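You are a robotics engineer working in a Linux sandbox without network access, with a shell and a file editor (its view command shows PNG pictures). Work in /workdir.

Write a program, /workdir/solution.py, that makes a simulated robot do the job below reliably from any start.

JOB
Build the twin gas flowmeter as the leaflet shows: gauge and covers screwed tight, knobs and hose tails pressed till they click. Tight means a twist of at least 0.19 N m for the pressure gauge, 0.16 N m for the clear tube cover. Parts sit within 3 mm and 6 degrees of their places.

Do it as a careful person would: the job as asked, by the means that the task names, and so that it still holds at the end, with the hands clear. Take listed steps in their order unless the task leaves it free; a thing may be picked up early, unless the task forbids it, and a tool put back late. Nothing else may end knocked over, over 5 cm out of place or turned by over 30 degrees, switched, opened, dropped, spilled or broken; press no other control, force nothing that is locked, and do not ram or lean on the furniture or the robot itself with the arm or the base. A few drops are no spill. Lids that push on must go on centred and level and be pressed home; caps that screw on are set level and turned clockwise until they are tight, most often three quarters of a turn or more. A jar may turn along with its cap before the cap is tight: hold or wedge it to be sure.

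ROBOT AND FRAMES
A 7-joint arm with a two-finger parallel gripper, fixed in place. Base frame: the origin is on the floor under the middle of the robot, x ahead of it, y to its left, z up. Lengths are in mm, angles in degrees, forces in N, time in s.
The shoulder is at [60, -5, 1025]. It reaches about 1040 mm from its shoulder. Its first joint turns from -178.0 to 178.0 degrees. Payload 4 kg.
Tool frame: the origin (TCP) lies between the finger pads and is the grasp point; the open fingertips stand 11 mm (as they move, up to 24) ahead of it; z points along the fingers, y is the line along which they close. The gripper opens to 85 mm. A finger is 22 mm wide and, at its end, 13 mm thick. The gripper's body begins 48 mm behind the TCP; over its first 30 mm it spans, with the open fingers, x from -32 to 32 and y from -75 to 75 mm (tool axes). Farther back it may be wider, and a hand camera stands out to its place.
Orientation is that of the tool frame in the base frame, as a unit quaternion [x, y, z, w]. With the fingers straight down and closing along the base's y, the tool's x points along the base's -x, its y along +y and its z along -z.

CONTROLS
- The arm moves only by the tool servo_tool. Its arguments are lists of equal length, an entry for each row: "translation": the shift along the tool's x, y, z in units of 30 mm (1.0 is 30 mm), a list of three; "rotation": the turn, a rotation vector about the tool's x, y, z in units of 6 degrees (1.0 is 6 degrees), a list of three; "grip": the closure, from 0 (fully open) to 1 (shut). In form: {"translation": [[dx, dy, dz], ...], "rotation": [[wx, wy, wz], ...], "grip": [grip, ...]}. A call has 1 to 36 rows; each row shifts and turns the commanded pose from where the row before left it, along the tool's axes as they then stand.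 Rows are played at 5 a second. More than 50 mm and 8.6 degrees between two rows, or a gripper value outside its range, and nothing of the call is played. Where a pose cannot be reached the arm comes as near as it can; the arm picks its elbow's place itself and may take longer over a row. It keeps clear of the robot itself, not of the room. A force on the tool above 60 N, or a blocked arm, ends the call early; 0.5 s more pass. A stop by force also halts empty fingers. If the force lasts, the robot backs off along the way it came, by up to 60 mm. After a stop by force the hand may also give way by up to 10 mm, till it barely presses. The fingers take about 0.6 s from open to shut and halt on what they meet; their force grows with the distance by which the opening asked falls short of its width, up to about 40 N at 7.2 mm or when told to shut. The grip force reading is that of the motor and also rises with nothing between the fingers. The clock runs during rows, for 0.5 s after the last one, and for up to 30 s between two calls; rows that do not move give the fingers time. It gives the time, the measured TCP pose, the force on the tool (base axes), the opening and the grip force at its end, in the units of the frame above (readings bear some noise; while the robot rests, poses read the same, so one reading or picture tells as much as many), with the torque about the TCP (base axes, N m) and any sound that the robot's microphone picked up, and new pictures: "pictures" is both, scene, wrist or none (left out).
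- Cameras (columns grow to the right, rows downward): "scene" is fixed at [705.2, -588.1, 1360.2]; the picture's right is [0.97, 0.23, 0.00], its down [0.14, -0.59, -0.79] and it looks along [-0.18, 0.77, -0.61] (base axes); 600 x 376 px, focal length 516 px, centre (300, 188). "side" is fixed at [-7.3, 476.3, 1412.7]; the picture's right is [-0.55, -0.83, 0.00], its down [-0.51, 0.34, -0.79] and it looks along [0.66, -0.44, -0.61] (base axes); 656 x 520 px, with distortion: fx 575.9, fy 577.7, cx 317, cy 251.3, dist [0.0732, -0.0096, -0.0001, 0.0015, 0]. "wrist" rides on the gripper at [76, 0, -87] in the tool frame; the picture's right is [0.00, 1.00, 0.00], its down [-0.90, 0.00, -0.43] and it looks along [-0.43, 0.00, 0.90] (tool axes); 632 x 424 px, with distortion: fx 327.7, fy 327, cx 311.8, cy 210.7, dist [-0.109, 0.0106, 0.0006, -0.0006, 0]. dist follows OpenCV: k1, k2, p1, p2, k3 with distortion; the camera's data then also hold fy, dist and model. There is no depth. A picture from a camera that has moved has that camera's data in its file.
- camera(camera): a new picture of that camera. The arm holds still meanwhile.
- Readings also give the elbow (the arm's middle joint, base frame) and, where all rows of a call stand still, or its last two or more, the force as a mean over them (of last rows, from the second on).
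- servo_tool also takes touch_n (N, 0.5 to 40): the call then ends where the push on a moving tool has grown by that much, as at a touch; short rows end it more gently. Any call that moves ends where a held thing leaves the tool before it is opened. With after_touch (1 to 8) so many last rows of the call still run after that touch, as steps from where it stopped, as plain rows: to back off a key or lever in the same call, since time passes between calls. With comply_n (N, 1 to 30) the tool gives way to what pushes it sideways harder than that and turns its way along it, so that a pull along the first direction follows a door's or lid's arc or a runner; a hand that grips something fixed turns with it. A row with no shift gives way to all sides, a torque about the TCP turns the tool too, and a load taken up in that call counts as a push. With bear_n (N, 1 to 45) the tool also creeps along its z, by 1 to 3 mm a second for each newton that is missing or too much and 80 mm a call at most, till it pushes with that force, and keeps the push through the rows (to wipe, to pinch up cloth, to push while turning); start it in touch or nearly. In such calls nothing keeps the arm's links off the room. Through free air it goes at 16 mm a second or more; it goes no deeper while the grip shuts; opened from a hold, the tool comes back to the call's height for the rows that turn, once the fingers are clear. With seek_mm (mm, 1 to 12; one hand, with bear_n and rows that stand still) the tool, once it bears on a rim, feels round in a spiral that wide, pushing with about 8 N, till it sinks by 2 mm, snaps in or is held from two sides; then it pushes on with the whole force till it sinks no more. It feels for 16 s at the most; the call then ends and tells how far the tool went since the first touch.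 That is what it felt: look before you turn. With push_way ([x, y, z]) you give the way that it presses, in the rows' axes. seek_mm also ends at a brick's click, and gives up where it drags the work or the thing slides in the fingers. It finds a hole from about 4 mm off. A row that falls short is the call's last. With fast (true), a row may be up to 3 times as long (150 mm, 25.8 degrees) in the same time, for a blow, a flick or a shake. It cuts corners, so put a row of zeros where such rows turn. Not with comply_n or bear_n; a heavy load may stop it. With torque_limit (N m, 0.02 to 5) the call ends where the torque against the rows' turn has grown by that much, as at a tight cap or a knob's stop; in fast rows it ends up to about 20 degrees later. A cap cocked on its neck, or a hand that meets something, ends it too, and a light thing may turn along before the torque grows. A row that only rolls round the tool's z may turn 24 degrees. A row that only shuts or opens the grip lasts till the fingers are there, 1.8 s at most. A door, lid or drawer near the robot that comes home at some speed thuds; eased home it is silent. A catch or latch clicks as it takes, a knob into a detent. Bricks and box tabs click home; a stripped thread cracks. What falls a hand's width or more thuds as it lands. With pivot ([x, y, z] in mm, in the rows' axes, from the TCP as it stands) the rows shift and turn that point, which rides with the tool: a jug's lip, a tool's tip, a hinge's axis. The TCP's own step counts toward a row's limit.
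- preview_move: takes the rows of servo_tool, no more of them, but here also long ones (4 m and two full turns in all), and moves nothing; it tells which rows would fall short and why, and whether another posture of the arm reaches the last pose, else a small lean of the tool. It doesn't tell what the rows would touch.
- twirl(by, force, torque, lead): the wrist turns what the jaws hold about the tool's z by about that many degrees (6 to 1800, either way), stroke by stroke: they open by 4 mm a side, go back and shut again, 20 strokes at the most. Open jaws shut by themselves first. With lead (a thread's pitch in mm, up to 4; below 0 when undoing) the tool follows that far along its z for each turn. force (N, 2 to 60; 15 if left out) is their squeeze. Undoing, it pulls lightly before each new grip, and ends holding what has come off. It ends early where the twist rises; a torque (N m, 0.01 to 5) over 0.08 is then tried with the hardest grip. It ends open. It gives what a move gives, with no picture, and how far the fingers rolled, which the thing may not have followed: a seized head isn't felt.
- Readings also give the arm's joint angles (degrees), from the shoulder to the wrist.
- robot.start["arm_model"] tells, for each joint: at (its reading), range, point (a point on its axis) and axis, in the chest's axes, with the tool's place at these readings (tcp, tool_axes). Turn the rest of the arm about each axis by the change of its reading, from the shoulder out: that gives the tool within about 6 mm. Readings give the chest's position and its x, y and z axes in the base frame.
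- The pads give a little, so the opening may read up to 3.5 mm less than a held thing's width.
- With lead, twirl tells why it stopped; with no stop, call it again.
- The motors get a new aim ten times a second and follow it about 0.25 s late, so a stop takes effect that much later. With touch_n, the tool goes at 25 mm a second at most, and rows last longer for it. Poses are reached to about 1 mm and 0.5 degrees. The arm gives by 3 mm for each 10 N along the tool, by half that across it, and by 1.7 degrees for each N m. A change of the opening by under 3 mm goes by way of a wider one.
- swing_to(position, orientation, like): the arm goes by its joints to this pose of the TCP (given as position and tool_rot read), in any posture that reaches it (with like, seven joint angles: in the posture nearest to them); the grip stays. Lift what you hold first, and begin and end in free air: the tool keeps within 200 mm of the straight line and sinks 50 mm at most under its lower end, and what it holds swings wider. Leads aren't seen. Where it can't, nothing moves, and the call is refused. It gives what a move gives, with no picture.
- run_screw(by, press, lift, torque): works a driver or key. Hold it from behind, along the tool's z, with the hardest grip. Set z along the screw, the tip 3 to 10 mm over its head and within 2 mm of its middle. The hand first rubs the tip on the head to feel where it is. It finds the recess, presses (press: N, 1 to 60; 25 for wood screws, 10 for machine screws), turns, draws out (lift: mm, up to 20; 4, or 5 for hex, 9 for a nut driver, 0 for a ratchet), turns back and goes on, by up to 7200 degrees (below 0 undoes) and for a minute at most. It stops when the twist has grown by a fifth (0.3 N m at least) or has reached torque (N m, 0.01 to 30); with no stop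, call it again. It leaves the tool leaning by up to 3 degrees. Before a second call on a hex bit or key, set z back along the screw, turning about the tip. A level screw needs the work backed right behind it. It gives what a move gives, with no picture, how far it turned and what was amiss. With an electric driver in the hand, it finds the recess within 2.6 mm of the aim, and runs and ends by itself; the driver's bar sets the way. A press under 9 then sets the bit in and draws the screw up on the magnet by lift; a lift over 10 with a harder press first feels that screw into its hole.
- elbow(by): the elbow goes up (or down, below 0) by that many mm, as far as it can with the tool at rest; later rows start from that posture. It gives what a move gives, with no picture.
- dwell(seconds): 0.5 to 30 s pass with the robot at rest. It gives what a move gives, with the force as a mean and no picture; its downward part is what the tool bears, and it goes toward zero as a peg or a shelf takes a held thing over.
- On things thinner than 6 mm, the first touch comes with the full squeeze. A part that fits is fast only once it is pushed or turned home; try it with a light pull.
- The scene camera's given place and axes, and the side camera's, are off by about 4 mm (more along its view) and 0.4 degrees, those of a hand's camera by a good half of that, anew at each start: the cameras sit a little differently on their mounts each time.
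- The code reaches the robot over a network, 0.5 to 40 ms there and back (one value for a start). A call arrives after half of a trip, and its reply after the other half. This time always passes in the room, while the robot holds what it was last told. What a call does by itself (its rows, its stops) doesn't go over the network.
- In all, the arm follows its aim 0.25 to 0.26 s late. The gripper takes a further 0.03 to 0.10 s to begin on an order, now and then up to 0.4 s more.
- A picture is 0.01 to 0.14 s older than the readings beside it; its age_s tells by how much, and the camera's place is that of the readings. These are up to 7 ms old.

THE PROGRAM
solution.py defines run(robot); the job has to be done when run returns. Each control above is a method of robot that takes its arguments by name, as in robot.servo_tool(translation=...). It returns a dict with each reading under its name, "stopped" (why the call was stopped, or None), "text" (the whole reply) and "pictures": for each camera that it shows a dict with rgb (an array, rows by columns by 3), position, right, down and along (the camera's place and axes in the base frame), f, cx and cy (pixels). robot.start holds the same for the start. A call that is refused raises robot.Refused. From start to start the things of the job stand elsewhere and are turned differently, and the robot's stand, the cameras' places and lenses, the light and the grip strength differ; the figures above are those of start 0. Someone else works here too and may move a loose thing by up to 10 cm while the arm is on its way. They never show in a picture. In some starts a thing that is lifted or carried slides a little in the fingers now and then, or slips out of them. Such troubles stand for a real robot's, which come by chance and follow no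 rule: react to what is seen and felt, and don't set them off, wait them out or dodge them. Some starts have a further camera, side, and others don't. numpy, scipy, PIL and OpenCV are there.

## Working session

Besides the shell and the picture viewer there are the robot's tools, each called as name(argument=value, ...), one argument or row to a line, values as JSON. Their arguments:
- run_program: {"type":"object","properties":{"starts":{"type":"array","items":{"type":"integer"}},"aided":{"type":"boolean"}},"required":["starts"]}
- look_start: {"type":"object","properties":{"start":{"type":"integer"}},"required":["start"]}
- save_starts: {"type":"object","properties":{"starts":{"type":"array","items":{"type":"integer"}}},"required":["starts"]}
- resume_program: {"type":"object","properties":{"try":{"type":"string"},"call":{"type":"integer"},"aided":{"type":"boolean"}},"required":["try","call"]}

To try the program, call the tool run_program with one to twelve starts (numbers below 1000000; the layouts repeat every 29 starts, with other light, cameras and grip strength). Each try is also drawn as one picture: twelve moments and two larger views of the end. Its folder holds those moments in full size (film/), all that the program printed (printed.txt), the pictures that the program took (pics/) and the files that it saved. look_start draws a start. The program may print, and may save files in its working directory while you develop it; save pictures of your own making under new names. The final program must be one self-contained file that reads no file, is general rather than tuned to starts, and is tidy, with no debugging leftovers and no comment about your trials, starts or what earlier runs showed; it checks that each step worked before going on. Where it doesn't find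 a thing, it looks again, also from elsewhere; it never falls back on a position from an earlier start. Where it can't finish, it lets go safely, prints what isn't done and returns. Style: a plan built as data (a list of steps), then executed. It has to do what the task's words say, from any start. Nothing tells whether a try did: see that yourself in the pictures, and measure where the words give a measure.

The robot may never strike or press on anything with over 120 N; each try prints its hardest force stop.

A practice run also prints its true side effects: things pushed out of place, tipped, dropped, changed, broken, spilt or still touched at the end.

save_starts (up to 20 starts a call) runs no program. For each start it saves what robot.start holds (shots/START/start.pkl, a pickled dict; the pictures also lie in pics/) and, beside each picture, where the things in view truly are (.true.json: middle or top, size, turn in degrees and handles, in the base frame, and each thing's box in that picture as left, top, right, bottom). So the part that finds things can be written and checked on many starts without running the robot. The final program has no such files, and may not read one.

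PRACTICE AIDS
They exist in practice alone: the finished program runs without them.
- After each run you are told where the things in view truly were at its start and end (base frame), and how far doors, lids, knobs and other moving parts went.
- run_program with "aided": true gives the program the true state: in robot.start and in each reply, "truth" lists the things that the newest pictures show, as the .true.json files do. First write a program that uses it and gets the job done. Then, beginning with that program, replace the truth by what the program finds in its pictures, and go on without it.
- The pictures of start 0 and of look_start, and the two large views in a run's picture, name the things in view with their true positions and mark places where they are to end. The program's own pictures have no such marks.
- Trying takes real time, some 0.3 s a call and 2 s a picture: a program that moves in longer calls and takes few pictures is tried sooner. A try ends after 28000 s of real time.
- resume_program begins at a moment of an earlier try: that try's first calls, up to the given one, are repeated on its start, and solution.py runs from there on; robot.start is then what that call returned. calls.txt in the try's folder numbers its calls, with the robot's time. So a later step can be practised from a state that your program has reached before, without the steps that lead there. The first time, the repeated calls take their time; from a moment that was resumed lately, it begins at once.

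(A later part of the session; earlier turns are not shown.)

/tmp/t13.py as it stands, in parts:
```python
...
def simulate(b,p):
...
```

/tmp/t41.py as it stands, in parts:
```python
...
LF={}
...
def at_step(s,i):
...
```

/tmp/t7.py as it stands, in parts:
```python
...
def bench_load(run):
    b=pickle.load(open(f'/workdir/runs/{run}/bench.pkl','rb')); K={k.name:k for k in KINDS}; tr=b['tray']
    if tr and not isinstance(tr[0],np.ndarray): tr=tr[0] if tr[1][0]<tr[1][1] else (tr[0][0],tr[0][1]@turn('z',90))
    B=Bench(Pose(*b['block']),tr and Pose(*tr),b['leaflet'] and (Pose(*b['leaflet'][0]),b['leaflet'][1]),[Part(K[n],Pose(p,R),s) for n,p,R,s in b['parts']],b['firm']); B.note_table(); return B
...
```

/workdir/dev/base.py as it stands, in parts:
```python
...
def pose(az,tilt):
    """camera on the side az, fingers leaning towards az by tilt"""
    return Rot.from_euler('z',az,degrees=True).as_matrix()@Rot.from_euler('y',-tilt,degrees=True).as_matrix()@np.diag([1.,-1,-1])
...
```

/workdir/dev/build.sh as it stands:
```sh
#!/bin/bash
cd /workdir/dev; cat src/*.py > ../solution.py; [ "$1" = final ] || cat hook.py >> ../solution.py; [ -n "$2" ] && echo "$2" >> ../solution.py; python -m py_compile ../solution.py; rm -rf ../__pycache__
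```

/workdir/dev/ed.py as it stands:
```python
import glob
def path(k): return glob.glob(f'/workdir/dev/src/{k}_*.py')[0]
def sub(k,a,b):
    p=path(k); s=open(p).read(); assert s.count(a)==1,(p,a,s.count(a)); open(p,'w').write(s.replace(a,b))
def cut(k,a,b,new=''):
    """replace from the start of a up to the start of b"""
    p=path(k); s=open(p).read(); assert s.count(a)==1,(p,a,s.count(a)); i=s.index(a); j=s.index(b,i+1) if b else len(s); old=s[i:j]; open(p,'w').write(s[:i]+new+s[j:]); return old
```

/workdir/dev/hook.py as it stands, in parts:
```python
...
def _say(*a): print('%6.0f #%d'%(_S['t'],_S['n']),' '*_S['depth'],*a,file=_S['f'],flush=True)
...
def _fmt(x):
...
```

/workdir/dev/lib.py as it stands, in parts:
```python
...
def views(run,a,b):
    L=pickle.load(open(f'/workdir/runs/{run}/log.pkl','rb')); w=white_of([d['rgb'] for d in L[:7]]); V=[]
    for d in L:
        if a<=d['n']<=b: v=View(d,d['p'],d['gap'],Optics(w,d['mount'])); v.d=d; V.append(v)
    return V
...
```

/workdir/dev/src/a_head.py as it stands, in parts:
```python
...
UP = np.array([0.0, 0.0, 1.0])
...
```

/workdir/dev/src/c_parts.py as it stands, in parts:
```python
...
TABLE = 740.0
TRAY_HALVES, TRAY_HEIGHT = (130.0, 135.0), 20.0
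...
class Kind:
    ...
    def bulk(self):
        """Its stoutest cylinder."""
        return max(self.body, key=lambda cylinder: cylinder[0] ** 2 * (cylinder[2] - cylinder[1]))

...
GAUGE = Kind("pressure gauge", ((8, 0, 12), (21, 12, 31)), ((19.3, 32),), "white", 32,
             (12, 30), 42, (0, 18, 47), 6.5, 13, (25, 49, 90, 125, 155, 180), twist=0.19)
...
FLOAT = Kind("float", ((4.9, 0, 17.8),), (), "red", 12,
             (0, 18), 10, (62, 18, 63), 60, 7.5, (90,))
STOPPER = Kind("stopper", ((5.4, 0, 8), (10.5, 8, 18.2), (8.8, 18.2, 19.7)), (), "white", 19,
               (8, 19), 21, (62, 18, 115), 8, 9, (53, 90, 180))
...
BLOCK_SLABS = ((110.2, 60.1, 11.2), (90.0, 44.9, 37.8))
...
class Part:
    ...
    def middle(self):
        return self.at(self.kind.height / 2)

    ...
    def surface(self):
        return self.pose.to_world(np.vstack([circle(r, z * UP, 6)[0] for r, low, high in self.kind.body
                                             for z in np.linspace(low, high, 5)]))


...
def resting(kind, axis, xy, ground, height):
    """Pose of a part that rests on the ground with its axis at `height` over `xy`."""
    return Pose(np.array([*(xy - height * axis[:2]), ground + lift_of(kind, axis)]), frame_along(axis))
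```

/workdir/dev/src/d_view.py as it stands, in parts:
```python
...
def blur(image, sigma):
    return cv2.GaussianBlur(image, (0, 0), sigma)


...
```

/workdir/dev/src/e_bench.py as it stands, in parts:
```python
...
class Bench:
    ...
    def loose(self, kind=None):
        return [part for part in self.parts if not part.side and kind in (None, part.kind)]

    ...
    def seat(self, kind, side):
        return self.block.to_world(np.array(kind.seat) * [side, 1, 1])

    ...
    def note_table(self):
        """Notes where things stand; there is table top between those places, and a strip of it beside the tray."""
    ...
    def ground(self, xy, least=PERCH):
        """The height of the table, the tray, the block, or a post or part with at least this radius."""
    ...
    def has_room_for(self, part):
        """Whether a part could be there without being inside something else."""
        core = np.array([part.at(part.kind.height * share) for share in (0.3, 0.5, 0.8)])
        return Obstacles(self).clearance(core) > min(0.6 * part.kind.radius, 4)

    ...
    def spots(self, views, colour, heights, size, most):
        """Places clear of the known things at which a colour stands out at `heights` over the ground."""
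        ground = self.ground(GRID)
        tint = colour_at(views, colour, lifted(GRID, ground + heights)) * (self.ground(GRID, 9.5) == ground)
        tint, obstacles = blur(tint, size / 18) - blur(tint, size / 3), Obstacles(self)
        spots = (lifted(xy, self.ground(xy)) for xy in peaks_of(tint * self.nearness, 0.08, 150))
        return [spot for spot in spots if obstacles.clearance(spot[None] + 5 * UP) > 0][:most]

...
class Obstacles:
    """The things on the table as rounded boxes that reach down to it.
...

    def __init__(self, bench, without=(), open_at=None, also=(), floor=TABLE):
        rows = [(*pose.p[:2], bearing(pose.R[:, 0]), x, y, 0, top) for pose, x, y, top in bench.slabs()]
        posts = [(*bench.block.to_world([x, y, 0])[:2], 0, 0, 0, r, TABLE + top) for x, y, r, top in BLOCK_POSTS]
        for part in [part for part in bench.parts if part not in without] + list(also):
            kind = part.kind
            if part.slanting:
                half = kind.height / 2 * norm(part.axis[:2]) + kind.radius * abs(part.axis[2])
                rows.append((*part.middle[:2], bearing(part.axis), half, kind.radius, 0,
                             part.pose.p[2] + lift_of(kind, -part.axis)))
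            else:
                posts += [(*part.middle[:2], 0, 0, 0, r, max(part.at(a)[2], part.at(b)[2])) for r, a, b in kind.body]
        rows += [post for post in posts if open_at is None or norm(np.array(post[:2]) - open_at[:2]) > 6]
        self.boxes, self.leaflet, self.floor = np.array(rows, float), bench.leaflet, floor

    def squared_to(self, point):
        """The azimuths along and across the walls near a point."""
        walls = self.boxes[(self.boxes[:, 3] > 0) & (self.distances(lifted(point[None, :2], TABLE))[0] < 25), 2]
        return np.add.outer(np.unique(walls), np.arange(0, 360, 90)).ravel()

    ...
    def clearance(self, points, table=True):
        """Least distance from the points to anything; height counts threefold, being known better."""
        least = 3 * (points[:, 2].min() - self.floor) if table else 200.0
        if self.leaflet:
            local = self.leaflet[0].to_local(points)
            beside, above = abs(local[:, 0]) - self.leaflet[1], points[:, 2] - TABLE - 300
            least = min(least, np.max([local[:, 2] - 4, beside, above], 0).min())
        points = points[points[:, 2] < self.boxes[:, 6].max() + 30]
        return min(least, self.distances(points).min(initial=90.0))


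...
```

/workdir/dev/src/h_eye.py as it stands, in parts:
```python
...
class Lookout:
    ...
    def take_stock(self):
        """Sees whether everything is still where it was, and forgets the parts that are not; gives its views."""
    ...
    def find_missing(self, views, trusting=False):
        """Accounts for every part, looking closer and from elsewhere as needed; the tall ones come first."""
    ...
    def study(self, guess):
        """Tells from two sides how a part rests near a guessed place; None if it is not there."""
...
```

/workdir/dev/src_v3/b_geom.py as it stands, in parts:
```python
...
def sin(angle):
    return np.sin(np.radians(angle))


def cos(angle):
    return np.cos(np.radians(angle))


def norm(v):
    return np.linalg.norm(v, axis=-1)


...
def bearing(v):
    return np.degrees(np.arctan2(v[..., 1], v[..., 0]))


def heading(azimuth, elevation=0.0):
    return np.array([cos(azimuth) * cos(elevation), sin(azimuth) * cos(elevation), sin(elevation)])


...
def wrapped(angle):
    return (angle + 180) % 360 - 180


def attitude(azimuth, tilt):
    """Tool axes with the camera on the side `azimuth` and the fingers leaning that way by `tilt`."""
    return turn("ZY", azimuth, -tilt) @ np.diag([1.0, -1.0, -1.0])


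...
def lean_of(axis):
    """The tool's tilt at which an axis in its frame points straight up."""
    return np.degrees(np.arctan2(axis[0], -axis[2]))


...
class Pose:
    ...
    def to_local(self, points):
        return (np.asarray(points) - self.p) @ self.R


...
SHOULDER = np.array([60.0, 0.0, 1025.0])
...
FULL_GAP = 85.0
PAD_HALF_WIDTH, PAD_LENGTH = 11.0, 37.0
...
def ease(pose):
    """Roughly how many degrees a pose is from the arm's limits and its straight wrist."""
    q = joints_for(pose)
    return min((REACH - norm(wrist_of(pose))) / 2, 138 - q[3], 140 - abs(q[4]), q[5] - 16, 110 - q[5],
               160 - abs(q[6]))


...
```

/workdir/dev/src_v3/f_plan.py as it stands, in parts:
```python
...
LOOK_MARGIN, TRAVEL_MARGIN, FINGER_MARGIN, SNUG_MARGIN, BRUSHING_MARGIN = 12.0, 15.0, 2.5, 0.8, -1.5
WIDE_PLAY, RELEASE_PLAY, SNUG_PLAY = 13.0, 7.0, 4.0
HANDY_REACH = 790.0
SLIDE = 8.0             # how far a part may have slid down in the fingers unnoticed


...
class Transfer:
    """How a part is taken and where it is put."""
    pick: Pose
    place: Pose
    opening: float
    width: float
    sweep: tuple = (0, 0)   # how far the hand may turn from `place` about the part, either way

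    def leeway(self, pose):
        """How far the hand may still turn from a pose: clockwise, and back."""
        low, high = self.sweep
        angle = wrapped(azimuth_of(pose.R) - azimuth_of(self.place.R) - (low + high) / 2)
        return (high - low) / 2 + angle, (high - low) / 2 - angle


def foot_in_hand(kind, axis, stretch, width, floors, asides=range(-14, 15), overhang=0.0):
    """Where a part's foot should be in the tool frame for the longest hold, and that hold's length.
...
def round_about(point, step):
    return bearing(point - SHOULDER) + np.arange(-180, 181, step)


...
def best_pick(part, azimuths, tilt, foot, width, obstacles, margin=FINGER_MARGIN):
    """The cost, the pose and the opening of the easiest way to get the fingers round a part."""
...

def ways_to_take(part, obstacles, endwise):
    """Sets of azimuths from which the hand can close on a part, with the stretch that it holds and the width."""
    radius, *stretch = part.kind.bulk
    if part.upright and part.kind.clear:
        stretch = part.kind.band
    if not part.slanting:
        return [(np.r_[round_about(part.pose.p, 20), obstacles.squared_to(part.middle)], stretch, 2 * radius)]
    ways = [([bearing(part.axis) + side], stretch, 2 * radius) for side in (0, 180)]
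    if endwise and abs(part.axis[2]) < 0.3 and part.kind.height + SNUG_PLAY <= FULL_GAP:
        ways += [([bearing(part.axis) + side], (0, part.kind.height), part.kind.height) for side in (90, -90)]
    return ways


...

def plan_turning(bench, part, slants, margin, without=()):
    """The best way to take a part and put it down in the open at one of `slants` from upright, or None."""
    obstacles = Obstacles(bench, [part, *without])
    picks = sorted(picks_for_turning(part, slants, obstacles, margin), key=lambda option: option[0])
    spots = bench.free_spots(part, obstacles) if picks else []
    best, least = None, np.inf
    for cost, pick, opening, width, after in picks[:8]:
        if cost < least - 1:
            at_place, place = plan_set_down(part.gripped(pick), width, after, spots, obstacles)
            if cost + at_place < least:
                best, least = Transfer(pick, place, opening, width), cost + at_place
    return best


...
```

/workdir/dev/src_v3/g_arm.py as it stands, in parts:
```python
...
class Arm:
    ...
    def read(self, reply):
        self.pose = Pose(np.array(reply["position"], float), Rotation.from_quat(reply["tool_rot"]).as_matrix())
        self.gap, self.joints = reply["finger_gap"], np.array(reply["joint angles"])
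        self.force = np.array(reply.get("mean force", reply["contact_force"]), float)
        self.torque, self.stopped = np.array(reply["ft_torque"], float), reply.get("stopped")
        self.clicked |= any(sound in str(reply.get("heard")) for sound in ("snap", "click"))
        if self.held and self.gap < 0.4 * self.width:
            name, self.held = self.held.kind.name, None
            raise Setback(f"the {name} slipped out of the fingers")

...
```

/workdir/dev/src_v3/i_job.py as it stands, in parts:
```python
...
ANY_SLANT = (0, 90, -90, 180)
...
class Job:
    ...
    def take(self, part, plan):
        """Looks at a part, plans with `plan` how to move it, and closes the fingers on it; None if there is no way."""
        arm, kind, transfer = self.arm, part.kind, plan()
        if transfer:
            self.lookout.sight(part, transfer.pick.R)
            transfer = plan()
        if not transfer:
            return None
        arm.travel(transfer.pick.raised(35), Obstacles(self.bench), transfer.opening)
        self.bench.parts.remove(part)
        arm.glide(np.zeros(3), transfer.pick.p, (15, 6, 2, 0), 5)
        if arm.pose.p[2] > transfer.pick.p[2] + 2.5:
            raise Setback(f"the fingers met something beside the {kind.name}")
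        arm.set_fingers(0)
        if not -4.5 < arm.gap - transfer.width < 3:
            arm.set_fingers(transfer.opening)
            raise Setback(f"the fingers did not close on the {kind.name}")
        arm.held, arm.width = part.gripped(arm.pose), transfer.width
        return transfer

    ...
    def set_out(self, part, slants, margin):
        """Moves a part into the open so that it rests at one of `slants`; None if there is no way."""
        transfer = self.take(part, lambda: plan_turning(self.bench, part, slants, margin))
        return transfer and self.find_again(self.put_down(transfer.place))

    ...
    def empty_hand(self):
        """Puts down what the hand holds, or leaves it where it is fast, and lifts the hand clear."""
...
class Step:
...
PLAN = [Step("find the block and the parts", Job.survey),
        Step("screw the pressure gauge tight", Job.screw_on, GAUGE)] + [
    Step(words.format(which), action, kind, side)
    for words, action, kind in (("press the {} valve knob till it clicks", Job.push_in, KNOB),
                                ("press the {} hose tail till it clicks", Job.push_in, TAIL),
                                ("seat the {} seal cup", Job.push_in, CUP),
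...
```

```bash
sleep 240; wc -l /tmp/m0.txt /tmp/m1.txt; grep -E 'nudge|FAIL|LOOP|\[3' /tmp/m0.txt /tmp/m1.txt | cut -c1-220
```

```text
  120 /tmp/m0.txt
  200 /tmp/m1.txt
  320 total
/tmp/m0.txt:7 L16 opper [392.   0. 750.] s180 r332 room90 [2 az0 t-10>az-15 t-10 w21+13 s180] [1 az82 t60>az-74 t-30 w21+13 s90] [0 az104 t-30>az-92 t60 w21+13 s0] OK 28s
/tmp/m0.txt:11 L4 opper [334. 177. 750.] s90 r327 room84 [1 az25 t-10>az-30 t-10 w21+13 s90] [0 az149 t-30>az-76 t60 w21+13 s0] OK 2s
/tmp/m0.txt:17 L4 opper [370. 150. 750.] s90 r344 room78 [1 az-19 t-10>az-30 t-10 w21+13 s90] [0 az149 t-30>az-76 t60 w21+13 s0] OK 2s
/tmp/m0.txt:19 L5 opper [397.  97. 750.] s180 r351 room47 [2 az0 t-5>az0 t-5 w21+13 s180] [1 az-82 t60>az-74 t-30 w21+13 s90] [0 az104 t-30>az-92 t60 w21+13 s0] OK 30s
/tmp/m0.txt:20 L6 opper [368. 119. 750.] s90 r330 room90 [0 az-81 t-30>az-92 t60 w21+13 s0] OK 0s
/tmp/m0.txt:39 L4 opper [325. 192. 750.] s90 r327 room80 [0 az-107 t-30>az-92 t60 w21+13 s0] OK 0s
/tmp/m0.txt:40 L16 opper [391.   4. 750.] s180 r331 room90 [2 az0 t-10>az-15 t-10 w21+13 s180] [1 az82 t60>az-74 t-30 w21+13 s90] [0 az104 t-30>az-92 t60 w21+13 s0] OK 29s
/tmp/m0.txt:41 L4 opper [365. 217. 750.] s90 r374 room32 [0 az42 t-30>az-92 t60 w21+13 s0] OK 1s
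/tmp/m0.txt:48 L4 opper [344. 161. 750.] s90 r327 room86 [0 az43 t-30>az-77 t60 w21+13 s0] OK 0s
/tmp/m0.txt:50 L6 opper [373. 142. 750.] s90 r344 room70 [0 az18 t-30>az-92 t60 w21+13 s0] OK 0s
/tmp/m0.txt:60 L6 opper [381. 204. 750.] s90 r380 room18 [2 az-7 t-10>az0 t0 w20+13 s90] [0 az89 t-30>az-92 t60 w21+13 s0] OK 13s
/tmp/m0.txt:63 L4 opper [343. 208. 750.] s90 r351 room54 [1 az29 t-10>az-59 t-10 w21+13 s90] [0 az-59 t-30>az-46 t60 w21+13 s0] OK 2s
/tmp/m0.txt:64 L4 opper [367. 207. 750.] s90 r370 room38 [0 az-14 t-30>az-92 t60 w21+13 s0] OK 0s
/tmp/m0.txt:75 L16 opper [380.  -3. 750.] s180 r320 room90 [2 az0 t-10>az-15 t-10 w21+13 s180] [1 az82 t60>az-74 t-30 w21+13 s90] [0 az104 t-30>az-92 t60 w21+13 s0] OK 26s
/tmp/m0.txt:86 L5 opper [395. 118. 750.] s180 r355 room33 [2 az0 t-5>az0 t-5 w21+13 s180] [1 az-82 t60>az-74 t-30 w21+13 s90] [0 az104 t-30>az-92 t60 w21+13 s0] OK 31s
/tmp/m0.txt:89 L5 opper [376.  45. 750.] s180 r319 room90 [2 az0 t-10>az0 t-10 w21+13 s180] [1 az-82 t60>az-74 t-30 w21+13 s90] [0 az104 t-30>az-92 t60 w21+13 s0] OK 26s
/tmp/m0.txt:98 L6 opper [380. 145. 750.] s90 r351 room63 [1 az17 t-10>az-60 t-10 w21+13 s90] [0 az119 t-30>az31 t60 w21+13 s0] OK 1s
/tmp/m0.txt:100 L6 opper [381. 203. 750.] s90 r380 room18 [2 az-6 t-10>az0 t0 w20+13 s90] [0 az89 t-30>az-92 t60 w21+13 s0] OK 12s
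/tmp/m0.txt:101 L16 opper [394. 114. 750.] s180 r353 room32 [2 az0 t-5>az0 t-5 w21+13 s180] [1 az82 t60>az-74 t-30 w21+13 s90] [0 az104 t-30>az77 t60 w21+13 s0] OK 31s
/tmp/m0.txt:108 L4 opper [365. 153. 750.] s90 r341 room79 [1 az-15 t-10>az-30 t-10 w21+13 s90] [0 az149 t-30>az-76 t60 w21+13 s0] OK 2s
/tmp/m0.txt:116 L6 opper [362. 137. 750.] s90 r331 room81 [1 az11 t-10>az-60 t-10 w21+13 s90] [0 az119 t-30>az31 t60 w21+13 s0] OK 1s
/tmp/m1.txt:202 L6 float [329. 192. 749.] s0 r330 room71 OK 1s
/tmp/m1.txt:209 L20  tail [345.  41. 760.] s0 r288 room90 OK 2s
/tmp/m1.txt:210 L7 float [357. 585. 749.] s0 r656 room90 OK 0s
/tmp/m1.txt:213 L5 float [388. 157. 749.] s0 r363 room17 OK 1s
/tmp/m1.txt:226 L26 opper [353. 491. 750.] s0 r572 room21 OK 1s
/tmp/m1.txt:252 L4 opper [344. 228. 750.] s90 r364 room41 [1 az-18 t-10>az-30 t-10 w21+13 s90] [0 az149 t-30>az-76 t60 w21+13 s0] OK 2s
/tmp/m1.txt:260 L23 opper [302. 163. 750.] s0 r292 room90 OK 1s
/tmp/m1.txt:265 L21  tail [313. 156. 760.] s0 r297 room62 OK 2s
/tmp/m1.txt:273 L4  knob [393. 347. 769.] s0 r481 room6 OK 1s
/tmp/m1.txt:282 L22 float [307. 127. 749.] s0 r278 room76 OK 1s
/tmp/m1.txt:283 L3 opper [365. 278. 750.] s0 r413 room42 OK 0s
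/tmp/m1.txt:289 L19 opper [373. 249. 750.] s0 r399 room7 [0 az7 t5>az0 t5 w21+13 s0] OK 14s
/tmp/m1.txt:299 L7 float [347. 539. 749.] s0 r611 room74 OK 0s
/tmp/m1.txt:307 L18 opper [385. 412. 750.] s0 r524 room53 OK 1s
/tmp/m1.txt:310 L1  tail [305. 479. 760.] s0 r538 room90 OK 1s
/tmp/m1.txt:311 L1 float [336. 256. 749.] s0 r377 room90 OK 1s
/tmp/m1.txt:312 L25  tail [396. 363. 760.] s0 r495 room49 OK 1s
/tmp/m1.txt:315 L18 opper [338. 333. 750.] s0 r434 room41 OK 0s
/tmp/m1.txt:321 L10 float [361. 253. 749.] s0 r393 room9 [0 az9 t-5>az0 t-5 w10+13 s0] OK 15s
/tmp/m1.txt:325 L3  knob [393. 424. 769.] s0 r539 room6 OK 1s
/tmp/m1.txt:328 L17 l cup [315. 377. 770.] s0 r455 room6 OK 0s
/tmp/m1.txt:329 L19  tail [341. 297. 760.] s0 r409 room3 OK 1s
/tmp/m1.txt:342 L4  knob [385. 430. 769.] s0 r539 room6 OK 0s
/tmp/m1.txt:346 L15  tail [371. 476. 760.] s0 r568 room5 OK 0s
/tmp/m1.txt:353 L4 opper [362. 172. 750.] s0 r347 room40 OK 1s
/tmp/m1.txt:354 L20 float [347. 531. 749.] s0 r604 room41 OK 0s
/tmp/m1.txt:362 L13 opper [395. 220. 750.] s0 r401 room12 OK 1s
/tmp/m1.txt:366 L5  tail [361.  38. 760.] s0 r303 room56 OK 1s
/tmp/m1.txt:373 L23  knob [365. 318. 769.] s0 r440 room6 OK 0s
/tmp/m1.txt:375 L27 opper [309. 361. 750.] s0 r438 room76 OK 0s
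/tmp/m1.txt:379 L15 opper [308. 240. 750.] s0 r345 room90 OK 1s
/tmp/m1.txt:384 L4 l cup [392. 404. 770.] s0 r523 room6 OK 0s
/tmp/m1.txt:386 L9  tail [341. 366. 760.] s0 r462 room14 OK 1s
/tmp/m1.txt:388 L11  tail [300. 254. 760.] s0 r349 room22 OK 2s
/tmp/m1.txt:394 L7 opper [320. 256. 750.] s0 r365 room90 OK 0s
/tmp/m1.txt:399 L1 float [387. 350. 749.] s0 r479 room3 [0 az-6 t-5>az0 t-5 w10+13 s0] OK 16s
```

```bash
grep -E 'nudge|FAIL|LOOP|\[3 ' /tmp/m0.txt /tmp/m1.txt | cut -c1-220; echo; grep -c '\[2 ' /tmp/m0.txt /tmp/m1.txt; cd /workdir/dev; cat > /tmp/t42.py <<'E'
from t41 import *
V=views('024_start210',600,1010)
for n,xy in ((678,[601,596]),(770,[635,568]),(994,[655,548])):
    b=bench_load('024_start210'); b.leaflet=LF[7]; b.note_table(); W=[v for v in V if v.d['n']<=n][-2:]
    b.parts=[Part(K[nm],Pose(p,R),sd) for nm,p,R,sd in W[-1].d['parts']]
    fits,free=study(b,W,STOPPER,np.array(xy,float)); p=fits[0][0]
    print(n,p.middle.round(),'axis %.0f'%bearing(p.axis),b.has_room_for(p),b.leaflet[0].to_local(p.middle).round(1),end=' '); b.parts.append(p); print(simulate(b,p),flush=True)
E
python /tmp/t42.py
```

```text
/tmp/m0.txt:30
/tmp/m1.txt:5
678 [601. 596. 750.] axis -97 True [-224.5    0.8   19.3] [0 az36 t50>az134 t-40 w21+7 s0] OK
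770 [635. 568. 750.] axis -30 True [-180.7    3.2   15.1] [2 az-164 t-35>az0 t0 w20+13 s90] [0 az89 t-30>az-77 t60 w21+13 s0] OK
994 [655. 549. 750.] axis -17 True [-152.9    3.5   14. ] [nudge az2 t30 90] [2 az-156 t-25>az0 t0 w20+13 s90] [0 az89 t-30>az-77 t60 w21+13 s0] OK
```

```bash
cd /workdir/dev; cat > /tmp/t43.py <<'E'
from t41 import *
def fcase(seed):
    rng=np.random.default_rng(seed)
    s=int(rng.integers(29)); i=int(rng.integers(15)); b,p,st=at_step(s,i)
    if p is None: return
    ob=Obstacles(b,[p]); seat=b.seat(st.kind,st.side)
    for _ in range(200):
        u=rng.choice([0,0,rng.random(),1]); xy=(p.middle*(1-u)+seat*u)[:2]+rng.uniform(0,90)*heading(rng.uniform(0,360))[:2]
        b.parts.remove(p); g=b.ground(xy); ax=heading(rng.uniform(0,360))
        q=Part(p.kind,resting(p.kind,ax,xy,g,p.kind.height/2)); bad=(b.ground(q.surface()[:,:2])!=g).any(); b.parts.append(p)
        if bad or ob.clearance(q.surface()+2*UP,table=False)<0.5: continue
        p.pose=q.pose; return s,b,p,st
if __name__=='__main__':
    for seed in eval(sys.argv[1]):
        c=fcase(seed)
        if not c: continue
        s,b,p,st=c; t0=time.time(); m=p.middle; room=Obstacles(b,[p]).clearance(p.surface()+[0,0,1]*(TABLE+1-p.surface()*0-TABLE)*5,table=False)
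        r=simulate(b,p); print(seed,'L%d'%s,p.kind.name[-5:],m.round(),'r%.0f'%(norm((m-SHOULDER)[:2])),r,'%.0fs'%(time.time()-t0),flush=True)
E
(timeout 560 python /tmp/t43.py 'range(0,400,2)' > /tmp/f0.txt &  timeout 560 python /tmp/t43.py 'range(1,400,2)' > /tmp/f1.txt; wait); wc -l /tmp/f0.txt /tmp/f1.txt; grep -hE 'nudge|FAIL|LOOP|\[3 |room' /tmp/f0.txt /tmp/f1.txt | cut -c1-200
```

```text
  163 /tmp/f0.txt
  158 /tmp/f1.txt
  321 total
28 L19 opper [717.  12. 788.] r657 [3 az-53 t-20>az-15 t0 w20+13 s90] [0 az-104 t-30>az107 t60 w21+13 s0 drop0.5] OK 20s
40 L16 float [557. 394. 745.] r634 [nudge az-78 t0 100] [1 az51 t0>az45 t0 w10+7 s90] [0 az44 t-30>az-92 t60 w10+13 s0 drop2.9] OK 23s
54 L9  tail [624. 363. 768.] r671 room [2 az41 t0>az0 t0 w41+13 s90] [0 az90 t-35>az62 t55 w16+13 s0] OK 18s
62 L12 float [716. -33. 783.] r657 [3 az-23 t-10>az104 t-10 w10+13 s90 drop1.0] [0 az104 t-30>az-62 t60 w10+13 s0 drop2.9] OK 12s
72 L27 opper [800. 314. 750.] r804 room [2 az-1 t25>az45 t25 w20+13 s90] [0 az134 t-30>az-46 t60 w21+13 s0] OK 3s
146 L25 opper [854.  30. 788.] r794 [3 az144 t-30>az0 t0 w20+13 s90] [0 az-89 t-30>az77 t60 w21+13 s0] OK 8s
160 L1  tube [570. 407. 768.] r653 room [0 az92 t-30>az62 t60 w16+13 s0] OK 17s
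180 L6  tube [567. 357. 768.] r621 room [0 az-93 t-30>az-77 t60 w16+13 s0] OK 18s
194 L27 opper [748.  89. 788.] r694 [3 az67 t-10>az0 t0 w20+13 s90] [0 az-89 t-30>az92 t60 w21+13 s0] OK 19s
238 L18 l cup [642. 321. 771.] r665 room [2 az-61 t0>az0 t0 w19+13 s90] [0 az-89 t-30>az-77 t60 w23+13 s0] OK 32s
276 L18 opper [853. 197. 750.] r817 [nudge az-20 t30 150] [1 az-83 t0>az30 t0 w21+13 s90] [0 az-149 t-30>az-77 t60 w21+13 s0] OK 4s
296 L2 float [693. 353. 745.] r725 room [0 az105 t-30>az-62 t60 w10+13 s0 drop2.9] OK 6s
324 L13  tail [623. 343. 768.] r660 room [1 az-79 t25>az-60 t25 w16+13 s90 drop0.3] [0 az120 t-30>az-77 t60 w16+13 s0] OK 12s
7 L27 float [726.  98. 783.] r673 [3 az160 t0>az-45 t0 w10+13 s90 drop0.9] [0 az-44 t-30>az92 t60 w10+13 s0 drop2.9] OK 11s
55 L27 opper [781. 325. 750.] r791 room [2 az157 t-25>az0 t0 w20+13 s90] [0 az89 t-30>az-77 t60 w21+13 s0] OK 7s
69 L1  tube [594. 365. 768.] r646 room [1 az150 t10>az30 t10 w16+13 s90] [0 az-150 t-35>az-92 t55 w16+13 s0] OK 19s
75 L19  tail [763.  64. 786.] r706 [3 az-1 t-5>az45 t-5 w16+13 s90 drop0.6] [0 az45 t-30>az-92 t60 w16+13 s0] OK 8s
137 L14 opper [653.  85. 750.] r599 [nudge az-40 t15 60] [2 az-38 t15>az61 t15 w20+13 s90] [0 az149 t-30>az77 t60 w21+13 s0] OK 31s
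193 L18  tube [648. 344. 768.] r681 room [1 az-14 t5>az30 t5 w16+13 s90] [0 az-150 t-30>az-77 t60 w16+13 s0] OK 17s
215 L25 cover [662. 388. 760.] r717 [nudge az27 t15 80] [0 az-98 t-35>az-76 t55 w36+13 s0] OK 12s
253 L16  tail [952. -69. 748.] r894 [3 az171 t-35>az0 t0 w41+13 s90] [0 az90 t-30>az-77 t60 w16+13 s0] OK 2s
313 L9 float [909. 226. 745.] r878 FAIL ways=0 1s
```

```bash
cd /workdir/dev; rm -rf src_v4; cp -r src src_v4; python - <<'E'
from ed import *
sub('f','''    sweep: tuple = (0, 0)   # how far the hand may turn from `place` about the part, either way
''','''    sweep: tuple = (0, 0)   # how far the hand may turn from `place` about the part, either way
    give: float = 0.0       # how much narrower than `width` the part gets if the fingers square it
''')
cut('f','def ways_to_take(','def plan_turning(','''def ways_to_take(part, obstacles, snug):
    """Sets of azimuths from which the hand can close on a part, with the stretch that it holds and the width."""
    kind, (radius, *stretch) = part.kind, part.kind.bulk
    if part.upright and kind.clear:
        stretch = kind.band
    if not part.slanting:
        return [(np.r_[round_about(part.pose.p, 20), obstacles.squared_to(part.middle)], stretch, 2 * radius)]
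    ways = [([bearing(part.axis) + side], stretch, 2 * radius) for side in (0, 180)]
    for skew in SKEWS if snug and abs(part.axis[2]) < 0.3 else ():
        across, along = abs(cos(skew)), abs(sin(skew))
        width = min(2 * kind.radius * across + kind.height * along, 2 * (kind.radius + PAD_HALF_WIDTH * along) / across)
        if width + SNUG_PLAY <= FULL_GAP and (abs(skew) < 45 or skew == 90 or kind.height < 25):
            ways += [([bearing(part.axis) + skew + side], (0, kind.height), width) for side in (0, 180)]
    return ways


def picks_for_turning(part, slants, obstacles, margin):
    """Ways to take a part so that it can be put down at one of `slants` from upright, with their costs."""
    kind, snug = part.kind, margin < FINGER_MARGIN
    floors = (1.2, 3, 7, BLOCK_SLABS[0][2] + 1, TRAY_HEIGHT + 1) if snug else (1.5, 3, 6, 9)
    asides = ([0], [-4], [4], [-7], [7], [-9], [9], [-14], [14]) if snug else (range(-14, 15),)
    for (azimuths, stretch, width), tilt in product(ways_to_take(part, obstacles, snug), range(-40, 61, 5)):
        axis = attitude(azimuths[0], tilt).T @ part.axis
        endwise, askew = abs(axis[1]) > 0.95, 0.2 < abs(axis[1]) <= 0.95
        afters = [wrapped(lean_of(axis) - slant) for slant in slants]
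        afters = [max(tilt, 0)] if endwise else [tilt] if askew else afters
        afters = [after for after in afters if -42 < after < 62 and not (snug and abs(after - tilt) > 55)]
        handy = [azimuth for azimuth in azimuths if ease(Pose(part.middle + 15 * UP, attitude(azimuth, tilt))) > -8]
        for after, floor, aside in product(afters if handy else (), floors, asides[:1] if askew else asides):
            limits = [(tilt, floor), (after, -1.5 if kind is FLOAT else min(floor, 2.5))]
            foot, hold = foot_in_hand(kind, axis, stretch, width, limits, aside, snug * kind.radius / 7)
            if hold > 3:
                cost, pick, opening = best_pick(part, handy, tilt, foot, width, obstacles, margin)
                cost += 25 / hold + (abs(tilt) + abs(after)) / 30 + snug * abs(aside[0]) / 5 + 6 * askew
                if cost < np.inf:
                    yield cost, pick, opening, width, after, askew * (width - min(2 * kind.bulk[0], kind.height))


''')
sub('f','''    for cost, pick, opening, width, after in picks[:8]:''','''    for cost, pick, opening, width, after, give in picks[:8]:''')
sub('f','Transfer(pick, place, opening, width), cost + at_place','Transfer(pick, place, opening, width, give=give), cost + at_place')
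sub('f','HANDY_REACH = 790.0\n','HANDY_REACH = 790.0\nSKEWS = (90, 20, -20, 40, -40, 65, -65)     # angles to a lying part at which it may be taken in a tight place\n')
sub('i','if not -4.5 < arm.gap - transfer.width < 3:','if not -4.5 - transfer.give < arm.gap - transfer.width < 3:')
sub('g','if self.held and self.gap < 0.4 * self.width:','if self.held and self.gap < 0.4 * min(self.width, 2 * self.held.kind.radius):')
E
A=$(grep -hE 'nudge|FAIL|LOOP|\[3 |room' /tmp/f0.txt | cut -d' ' -f1 | tr '\n' ','); B=$(grep -hE 'nudge|FAIL|LOOP|\[3 |room' /tmp/f1.txt | cut -d' ' -f1 | tr '\n' ','); (python /tmp/t43.py "[$A]" > /tmp/g0.txt & (python /tmp/t43.py "[$B]"; python /tmp/t42.py) > /tmp/g1.txt; wait); cat /tmp/g0.txt /tmp/g1.txt | cut -c1-200
```

```text
28 L19 opper [717.  12. 788.] r657 [3 az-53 t-20>az-15 t0 w20+13 s90] [0 az-104 t-30>az107 t60 w21+13 s0 drop0.5] OK 37s
40 L16 float [557. 394. 745.] r634 [nudge az-78 t0 100] [1 az51 t0>az45 t0 w10+7 s90] [0 az44 t-30>az-92 t60 w10+13 s0 drop2.9] OK 37s
54 L9  tail [624. 363. 768.] r671 room [2 az41 t0>az0 t0 w41+13 s90] [0 az90 t-35>az62 t55 w16+13 s0] OK 35s
62 L12 float [716. -33. 783.] r657 [3 az-23 t-10>az104 t-10 w10+13 s90 drop1.0] [0 az104 t-30>az-62 t60 w10+13 s0 drop2.9] OK 22s
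72 L27 opper [800. 314. 750.] r804 [2 az24 t20>az61 t20 w27+13 s90] [0 az149 t-30>az92 t60 w21+13 s0] OK 4s
146 L25 opper [854.  30. 788.] r794 [3 az144 t-30>az0 t0 w20+13 s90] [0 az-89 t-30>az77 t60 w21+13 s0] OK 15s
160 L1  tube [570. 407. 768.] r653 room [0 az92 t-30>az62 t60 w16+13 s0] OK 26s
180 L6  tube [567. 357. 768.] r621 [2 az-134 t5>az75 t5 w39+13 s90] [0 az75 t-30>az-77 t60 w16+13 s0] OK 16s
194 L27 opper [748.  89. 788.] r694 [3 az67 t-10>az0 t0 w20+13 s90] [0 az-89 t-30>az92 t60 w21+13 s0] OK 24s
238 L18 l cup [642. 321. 771.] r665 [2 az-130 t-40>az119 t-40 w28+13 s90] [0 az119 t-30>az-77 t60 w23+13 s0] OK 18s
276 L18 opper [853. 197. 750.] r817 [nudge az-20 t30 150] [1 az-83 t0>az30 t0 w21+13 s90] [0 az-149 t-30>az-77 t60 w21+13 s0] OK 5s
296 L2 float [693. 353. 745.] r725 [2 az67 t20>az61 t20 w19+7 s90] [0 az59 t-30>az-77 t60 w10+13 s0 drop2.9] OK 6s
324 L13  tail [623. 343. 768.] r660 room [1 az-79 t25>az-60 t25 w16+13 s90 drop0.3] [0 az120 t-30>az-77 t60 w16+13 s0] OK 20s
7 L27 float [726.  98. 783.] r673 [3 az160 t0>az-45 t0 w10+13 s90 drop0.9] [0 az-44 t-30>az92 t60 w10+13 s0 drop2.9] OK 20s
55 L27 opper [781. 325. 750.] r791 room [2 az157 t-25>az0 t0 w20+13 s90] [0 az89 t-30>az-77 t60 w21+13 s0] OK 14s
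69 L1  tube [594. 365. 768.] r646 room [1 az150 t10>az30 t10 w16+13 s90] [0 az-150 t-35>az-92 t55 w16+13 s0] OK 23s
75 L19  tail [763.  64. 786.] r706 [2 az40 t10>az45 t10 w38+7 s90] [0 az45 t-30>az-92 t60 w16+13 s0] OK 6s
137 L14 opper [653.  85. 750.] r599 [nudge az-40 t15 60] [2 az-38 t15>az61 t15 w20+13 s90] [0 az149 t-30>az77 t60 w21+13 s0] OK 43s
193 L18  tube [648. 344. 768.] r681 room [1 az-14 t5>az30 t5 w16+13 s90] [0 az-150 t-30>az-77 t60 w16+13 s0] OK 20s
215 L25 cover [662. 388. 760.] r717 [2 az48 t5>az30 t5 w69+13 s90] [0 az-150 t-40>az-91 t50 w36+13 s0] OK 10s
253 L16  tail [952. -69. 748.] r894 [3 az171 t-35>az0 t0 w41+13 s90] [0 az90 t-30>az-77 t60 w16+13 s0] OK 2s
313 L9 float [909. 226. 745.] r878 FAIL ways=0 1s
678 [601. 596. 750.] axis -97 True [-224.5    0.8   19.3] [0 az36 t50>az134 t-40 w21+7 s0] OK
770 [635. 568. 750.] axis -30 True [-180.7    3.2   15.1] [2 az-164 t-35>az0 t0 w20+13 s90] [0 az89 t-30>az-77 t60 w21+13 s0] OK
994 [655. 549. 750.] axis -17 True [-152.9    3.5   14. ] [2 az6 t25>az-121 t25 w27+13 s90] [0 az149 t-30>az-77 t60 w21+13 s0] OK
```

```bash
cd /workdir/dev; python - <<'E'
from ed import *
sub('f','(abs(skew) < 45 or skew == 90 or kind.height < 25)','(skew == 90 or kind.height * along < 30)')
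sub('e','''    def __init__(self, bench, without=(), open_at=None, also=(), floor=TABLE):''','''    def __init__(self, bench, without=(), open_at=None, also=(), floor=TABLE, off_card=3.0):''')
sub('e','''        self.boxes, self.leaflet, self.floor = np.array(rows, float), bench.leaflet, floor
''','''        self.boxes, self.leaflet, self.floor, self.off_card = np.array(rows, float), bench.leaflet, floor, off_card
''')
sub('e','np.max([local[:, 2] - 4, beside, above], 0)','np.max([local[:, 2] - self.off_card, beside, above], 0)')
sub('e','return Obstacles(self).clearance(core) >','return Obstacles(self, off_card=-2).clearance(core) >')
sub('e','''blur(tint, size / 3), Obstacles(self)
''','''blur(tint, size / 3), Obstacles(self, off_card=-4)
''')
E
cat > skew_test.py <<'E'
# ---- practice only: lays parts down and takes them askew
_wt=ways_to_take; _F={}
def ways_to_take(part,obstacles,snug):
    W=_wt(part,obstacles,snug)
    if 'skew' in _F: W=[w for w in W if abs(abs(wrapped(2*(w[0][0]-bearing(part.axis))))/2-_F['skew'])<3]
    return W
def _skews(j,*a):
    b=j.bench; rng=np.random.default_rng(int(abs(np.sum(j.arm.robot.start['position']))*10))
    for kind in _KINDS:
        try:
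            p=b.loose(kind)[0]
            if not p.slanting: p=j.set_out(p,(90,-90),FINGER_MARGIN)
            for s in (20,40,65):
                if p is None or not p.slanting: break
                _F['skew']=s; q=j.set_out(p,ANY_SLANT,SNUG_MARGIN); _say('SKEW',kind.name,s,_fmt(q),q and 'axis %.0f'%bearing(q.axis)); p=q or p; _F.clear()
        except Setback as e:
            _F.clear(); _say('SKEWFAIL',kind.name,e); j.empty_hand(); j.lookout.find_missing(j.lookout.take_stock())
    raise KeyError('end')
PLAN[1]=Step('skews',_skews,GAUGE)
E
./build.sh dev "_KINDS=[STOPPER,FLOAT,TAIL,CUP,KNOB,TUBE]
$(cat skew_test.py)"; awk 'length>120{print FILENAME": "FNR": "length": "$0}' src/*.py
```

```text
(no output)
```

run_program(
  starts=[7,12],
  aided=true,
)

```text
start 7: the program ran to its end; ended at 1145 s after 674 calls; force stops 0; side effects: none; picture: runs/025_start7/film.png
truly, at the start (base frame, mm): gas block middle [827.0, 148.0, 768.0], turned 16.0 degrees; rubber seal cup middle [631.0, 390.0, 769.0], turned -57.0 degrees; scale tube middle [551.0, 484.0, 784.0], turned -45.0 degrees; red float middle [429.0, 542.0, 749.0], turned 126.0 degrees; white tube stopper middle [525.0, 592.0, 750.0], turned -48.0 degrees; rubber seal cup middle [509.0, 260.0, 769.0], turned -79.0 degrees; scale tube middle [597.0, 439.0, 784.0], turned -45.0 degrees; red float middle [610.0, 270.0, 749.0], turned 103.0 degrees; white tube stopper middle [373.0, 260.0, 750.0], turned 66.0 degrees; pressure gauge middle [442.0, 329.0, 776.0], turned -45.0 degrees; clear tube cover middle [420.0, 436.0, 811.0], turned 17.0 degrees; green valve knob middle [479.0, 540.0, 769.0], turned -58.0 degrees; brass hose tail middle [444.0, 198.0, 760.0], turned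 73.0 degrees; clear tube cover middle [514.0, 394.0, 811.0], turned 178.0 degrees; green valve knob middle [564.0, 345.0, 769.0], turned 64.0 degrees; brass hose tail middle [340.0, 477.0, 760.0], turned -140.0 degrees
truly, at the end (base frame, mm): gas block middle [827.0, 148.0, 768.0], turned 16.0 degrees; rubber seal cup middle [659.0, 120.0, 751.0], turned -168.0 degrees; scale tube middle [750.0, 341.0, 748.0], turned 146.0 degrees; red float middle [429.0, 542.0, 749.0], turned 126.0 degrees; white tube stopper middle [525.0, 592.0, 750.0], turned -48.0 degrees; rubber seal cup middle [509.0, 260.0, 769.0], turned -79.0 degrees; scale tube middle [597.0, 439.0, 784.0], turned -45.0 degrees; red float middle [677.0, 264.0, 745.0], turned 167.0 degrees; white tube stopper middle [631.0, 193.0, 751.0], turned 175.0 degrees; pressure gauge middle [442.0, 329.0, 776.0], turned -45.0 degrees; clear tube cover middle [420.0, 436.0, 811.0], turned 17.0 degrees; green valve knob middle [436.0, 627.0, 751.0], turned 74.0 degrees; brass hose tail middle [444.0, 198.0, 760.0], turned 73.0 degrees; clear tube cover middle [514.0, 394.0, 811.0], turned 178.0 degrees; green valve knob middle [564.0, 345.0, 769.0], turned 64.0 degrees; brass hose tail middle [339.0, 527.0, 747.0], turned 122.0 degrees
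Traceback (most recent call last):
  File "solution.py", line 1935, in run
    try: _run(_Spy(robot))
         ~~~~^^^^^^^^^^^^^
  File "solution.py", line 1856, in run
    step.action(job, step.kind, step.side)
    ~~~~~~~~~~~^^^^^^^^^^^^^^^^^^^^^^^^^^^
  File "solution.py", line 1963, in _skews
    raise KeyError('end')
KeyError: 'end'

start 12: the program ran to its end; ended at 1237 s after 701 calls; force stops 0; side effects: none; picture: runs/025_start12/film.png
truly, at the start (base frame, mm): gas block middle [736.0, -71.0, 768.0], turned -68.0 degrees; rubber seal cup middle [492.0, 83.0, 769.0], turned 92.0 degrees; scale tube middle [559.0, 303.0, 784.0], turned -42.0 degrees; red float middle [545.0, 15.0, 749.0], turned -72.0 degrees; white tube stopper middle [814.0, 118.0, 750.0], turned -80.0 degrees; rubber seal cup middle [561.0, 74.0, 769.0], turned -34.0 degrees; scale tube middle [606.0, 260.0, 784.0], turned -42.0 degrees; red float middle [540.0, 446.0, 749.0], turned -50.0 degrees; white tube stopper middle [781.0, 225.0, 750.0], turned -144.0 degrees; pressure gauge middle [456.0, 143.0, 776.0], turned -42.0 degrees; clear tube cover middle [488.0, 282.0, 811.0], turned 61.0 degrees; green valve knob middle [382.0, 251.0, 769.0], turned -48.0 degrees; brass hose tail middle [827.0, 199.0, 760.0], turned 137.0 degrees; clear tube cover middle [578.0, 192.0, 811.0], turned -123.0 degrees; green valve knob middle [521.0, 131.0, 769.0], turned -101.0 degrees; brass hose tail middle [510.0, -7.0, 760.0], turned -139.0 degrees
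truly, at the end (base frame, mm): gas block middle [736.0, -71.0, 768.0], turned -68.0 degrees; rubber seal cup middle [386.0, 379.0, 751.0], turned 50.0 degrees; scale tube middle [607.0, 410.0, 748.0], turned -83.0 degrees; red float middle [545.0, 15.0, 749.0], turned -72.0 degrees; white tube stopper middle [727.0, 114.0, 751.0], turned 108.0 degrees; rubber seal cup middle [561.0, 74.0, 769.0], turned -34.0 degrees; scale tube middle [606.0, 260.0, 784.0], turned -42.0 degrees; red float middle [436.0, 459.0, 745.0], turned 170.0 degrees; white tube stopper middle [781.0, 225.0, 750.0], turned -144.0 degrees; pressure gauge middle [456.0, 143.0, 776.0], turned -42.0 degrees; clear tube cover middle [488.0, 282.0, 811.0], turned 61.0 degrees; green valve knob middle [382.0, 251.0, 769.0], turned -48.0 degrees; brass hose tail middle [827.0, 199.0, 760.0], turned 137.0 degrees; clear tube cover middle [578.0, 192.0, 811.0], turned -123.0 degrees; green valve knob middle [689.0, 310.0, 751.0], turned 10.0 degrees; brass hose tail middle [579.0, -47.0, 747.0], turned 41.0 degrees
Traceback (most recent call last):
  File "solution.py", line 1935, in run
    try: _run(_Spy(robot))
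         ~~~~^^^^^^^^^^^^^
  File "solution.py", line 1856, in run
    step.action(job, step.kind, step.side)
    ~~~~~~~~~~~^^^^^^^^^^^^^^^^^^^^^^^^^^^
  File "solution.py", line 1963, in _skews
    raise KeyError('end')
KeyError: 'end'
```

```bash
cd /workdir/dev; for s in 7 12; do ./lg 025_start$s 'SKEW|SETBACK| take <|study' 200 | sed 's/T(P[^>]*>[^w]*/T(/; s/err\[[^]]*\] //' | cut -c1-150 | awk '/ take /{sub(/.*=> /,""); t=$0; next} /study/{sub(/.*study /,""); s=$0; next} /SKEW|SETBACK/{print $3,$4,$5,$6,"|",t,"|",s}'; done
```

```text
SKEW stopper 20 <stopper | T(w26+13 ) (5s) | <stopper [627. 191. 750.] s90 t90> => <stopper [623. 194. 750.] s90 err[-0.2 -0.4 -0.5] t90> m0.46 (1s)
SKEW stopper 40 <stopper | T(w29+13 ) (4s) | <stopper [629. 193. 750.] s89 t90> => <stopper [627. 194. 750.] s89 err[-0.3 0.2 0.4] t90> m0.56 (1s)
SKEW stopper 65 <stopper | T(w27+13 ) (3s) | <stopper [629. 193. 750.] s90 t90> => <stopper [630. 194. 751.] s90 err[-0.5 0.6 -0.4] t90> m0.45 (1s)
SKEW float 20 <float | T(w15+13 ) (1s) | <float [676. 263. 745.] s89 t90> => <float [674. 267. 745.] s89 err[-0.3 0.8 -0.1] t90> m0.57 (1s)
SKEW float 40 <float | T(w19+13 ) (2s) | <float [676. 264. 745.] s89 t90> => <float [676. 270. 745.] s90 err[-0.6 0.5 -0.2] t90> m0.61
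SKEW float 65 <float | T(w20+13 ) (2s) | <float [677. 264. 744.] s90 t90> => <float [677. 264. 745.] s91 err[0.3 0. 0.4] t90> m0.58 (1s)
SKEW hose tail 20 | T(w25+13 ) (4s) | <tail [340. 528. 747.] s89 t90> => <tail [338. 527. 748.] s90 err[0.2 0.8 0.6] t90> m0.47 (1s)
SKEW hose tail 40 | T(w38+13 ) (3s) | <tail [339. 528. 748.] s90 t90> => <tail [339. 527. 748.] s90 err[-0.4 0.2 0.7] t90> m0.54 (1s)
SKEW hose tail 65 |  557 #354 take <tail [339. 527. 748.] s90 t90> | <tail [339. 528. 748.] s90 t90> => <tail [339. 527. 748.] s90 err[-0.4 0.2 0.7] t90> m0.54 (1s)
SKEW seal cup 20 | T(w28+13 ) (3s) | <cup [555. 168. 750.] s89 t90> => <cup [555. 166. 751.] s89 err[-0.1 0.3 0.2] t90> m0.84 (1s)
SKEW seal cup 40 | T(w30+13 ) (4s) | <cup [627. 120. 751.] s88 t90> => <cup [628. 120. 751.] s88 err[0.3 -0. 0.2] t90> m0.84 (1s)
SKEW seal cup 65 | T(w27+13 ) (6s) | <cup [652. 119. 750.] s90 t90> => <cup [659. 120. 752.] s90 err[0.1 0.4 0.7] t90> m0.78 (1s)
SKEW valve knob 20 | T(w26+13 ) (2s) | <knob [436. 624. 750.] s90 t90> => <knob [440. 626. 751.] s91 err[0.4 0.5 -0.2] t90> m0.84 (1s)
SKEW valve knob 40 | T(w28+13 ) (2s) | <knob [436. 625. 750.] s89 t90> => <knob [435. 625. 750.] s91 err[0.3 0.1 -0.7] t90> m0.85 (1s)
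SKEW valve knob 65 | T(w25+13 ) (3s) | <knob [436. 622. 750.] s90 t90> => <knob [436. 627. 750.] s91 err[0.4 -0.5 -0.8] t90> m0.89 (1s)
SKEW scale tube 20 | T(w25+13 ) (3s) | <tube [747. 336. 748.] s92 t90> => <tube [750. 341. 748.] s86 err[0.1 -0.3 0.3] t90> m0.60 (1s)
SKEW scale tube 40 |  1145 #674 take <tube [750. 341. 748.] s86 t90> | <tube [747. 336. 748.] s92 t90> => <tube [750. 341. 748.] s86 err[0.1 -0.3 0.3] t90> m0.60 (1s)
SKEW scale tube 65 |  1145 #674 take <tube [750. 341. 748.] s86 t90> | <tube [747. 336. 748.] s92 t90> => <tube [750. 341. 748.] s86 err[0.1 -0.3 0.3] t90> m0.60 (1s)
SKEW stopper 20 <stopper | T(w26+13 ) (2s) | <stopper [724. 119. 750.] s90 t90> => <stopper [723. 122. 750.] s90 err[-0.4 0.1 -1.1] t90> m0.46 (1s)
SKEW stopper 40 <stopper | T(w29+13 ) (4s) | <stopper [723. 120. 750.] s89 t90> => <stopper [720. 121. 750.] s91 err[-0.4 0.3 -0.8] t90> m0.45 (1s)
SKEW stopper 65 <stopper | T(w27+13 ) (3s) | <stopper [724. 120. 750.] s90 t90> => <stopper [727. 114. 750.] s90 err[-0. -0. -1.1] t90> m0.45 (1s)
/set_out/find_again SETBACK the float | T(w15+13 ) (3s) | <float [436. 455. 742.] s90 t90> m0.37 (1s)
SKEWFAIL float the float | T(w15+13 ) (3s) | <float [436. 455. 742.] s90 t90> m0.37 (1s)
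SKEW hose tail 20 | T(w25+13 ) (4s) | <tail [580. -48. 748.] s91 t90> => <tail [579. -47. 747.] s91 err[0.2 0.2 0.3] t90> m0.43 (1s)
SKEW hose tail 40 | T(w38+13 ) (3s) | <tail [580. -48. 747.] s92 t90> => <tail [579. -47. 748.] s91 err[0.4 0. 0.9] t90> m0.46 (1s)
SKEW hose tail 65 |  704 #388 take <tail [579. -47. 748.] s91 t90> | <tail [580. -48. 747.] s92 t90> => <tail [579. -47. 748.] s91 err[0.4 0. 0.9] t90> m0.46 (1s)
SKEW seal cup 20 | T(w28+13 ) (5s) | <cup [388. 383. 751.] s91 t90> => <cup [388. 384. 751.] s93 err[-0.6 -0.1 0.5] t90> m0.68 (1s)
SKEW seal cup 40 | T(w30+13 ) (5s) | <cup [388. 384. 751.] s94 t90> => <cup [388. 383. 752.] s92 err[0.1 0.2 0.6] t90> m0.66 (1s)
SKEW seal cup 65 | T(w27+13 ) (5s) | <cup [389. 383. 751.] s90 t90> => <cup [385. 380. 751.] s89 err[-1. 0.6 -0.2] t90> m0.77 (1s)
SKEW valve knob 20 | T(w26+13 ) (3s) | <knob [700. 312. 750.] s88 t90> => <knob [703. 316. 751.] s88 err[-0.2 0.2 -0.2] t90> m0.77 (1s)
SKEW valve knob 40 | T(w28+13 ) (2s) | <knob [700. 311. 750.] s87 t90> => <knob [697. 312. 750.] s93 err[-0. 1. -0.7] t90> m0.79 (1s)
/set_out/find_again SETBACK the valve | T(w25+13 ) (4s) | <knob [700. 312. 749.] s90 t88> m0.30 (1s)
SKEWFAIL valve knob the | T(w25+13 ) (4s) | <knob [700. 312. 749.] s90 t88> m0.30 (1s)
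SKEW scale tube 20 | T(w25+13 ) (4s) | <tube [604. 408. 749.] s93 t90> => <tube [607. 411. 750.] s86 err[-0.3 0.5 1.6] t90> m0.46 (2s)
SKEW scale tube 40 |  1237 #701 take <tube [607. 411. 750.] s86 t90> | <tube [604. 408. 749.] s93 t90> => <tube [607. 411. 750.] s86 err[-0.3 0.5 1.6] t90> m0.46 (2s)
SKEW scale tube 65 |  1237 #701 take <tube [607. 411. 750.] s86 t90> | <tube [604. 408. 749.] s93 t90> => <tube [607. 411. 750.] s86 err[-0.3 0.5 1.6] t90> m0.46 (2s)
```

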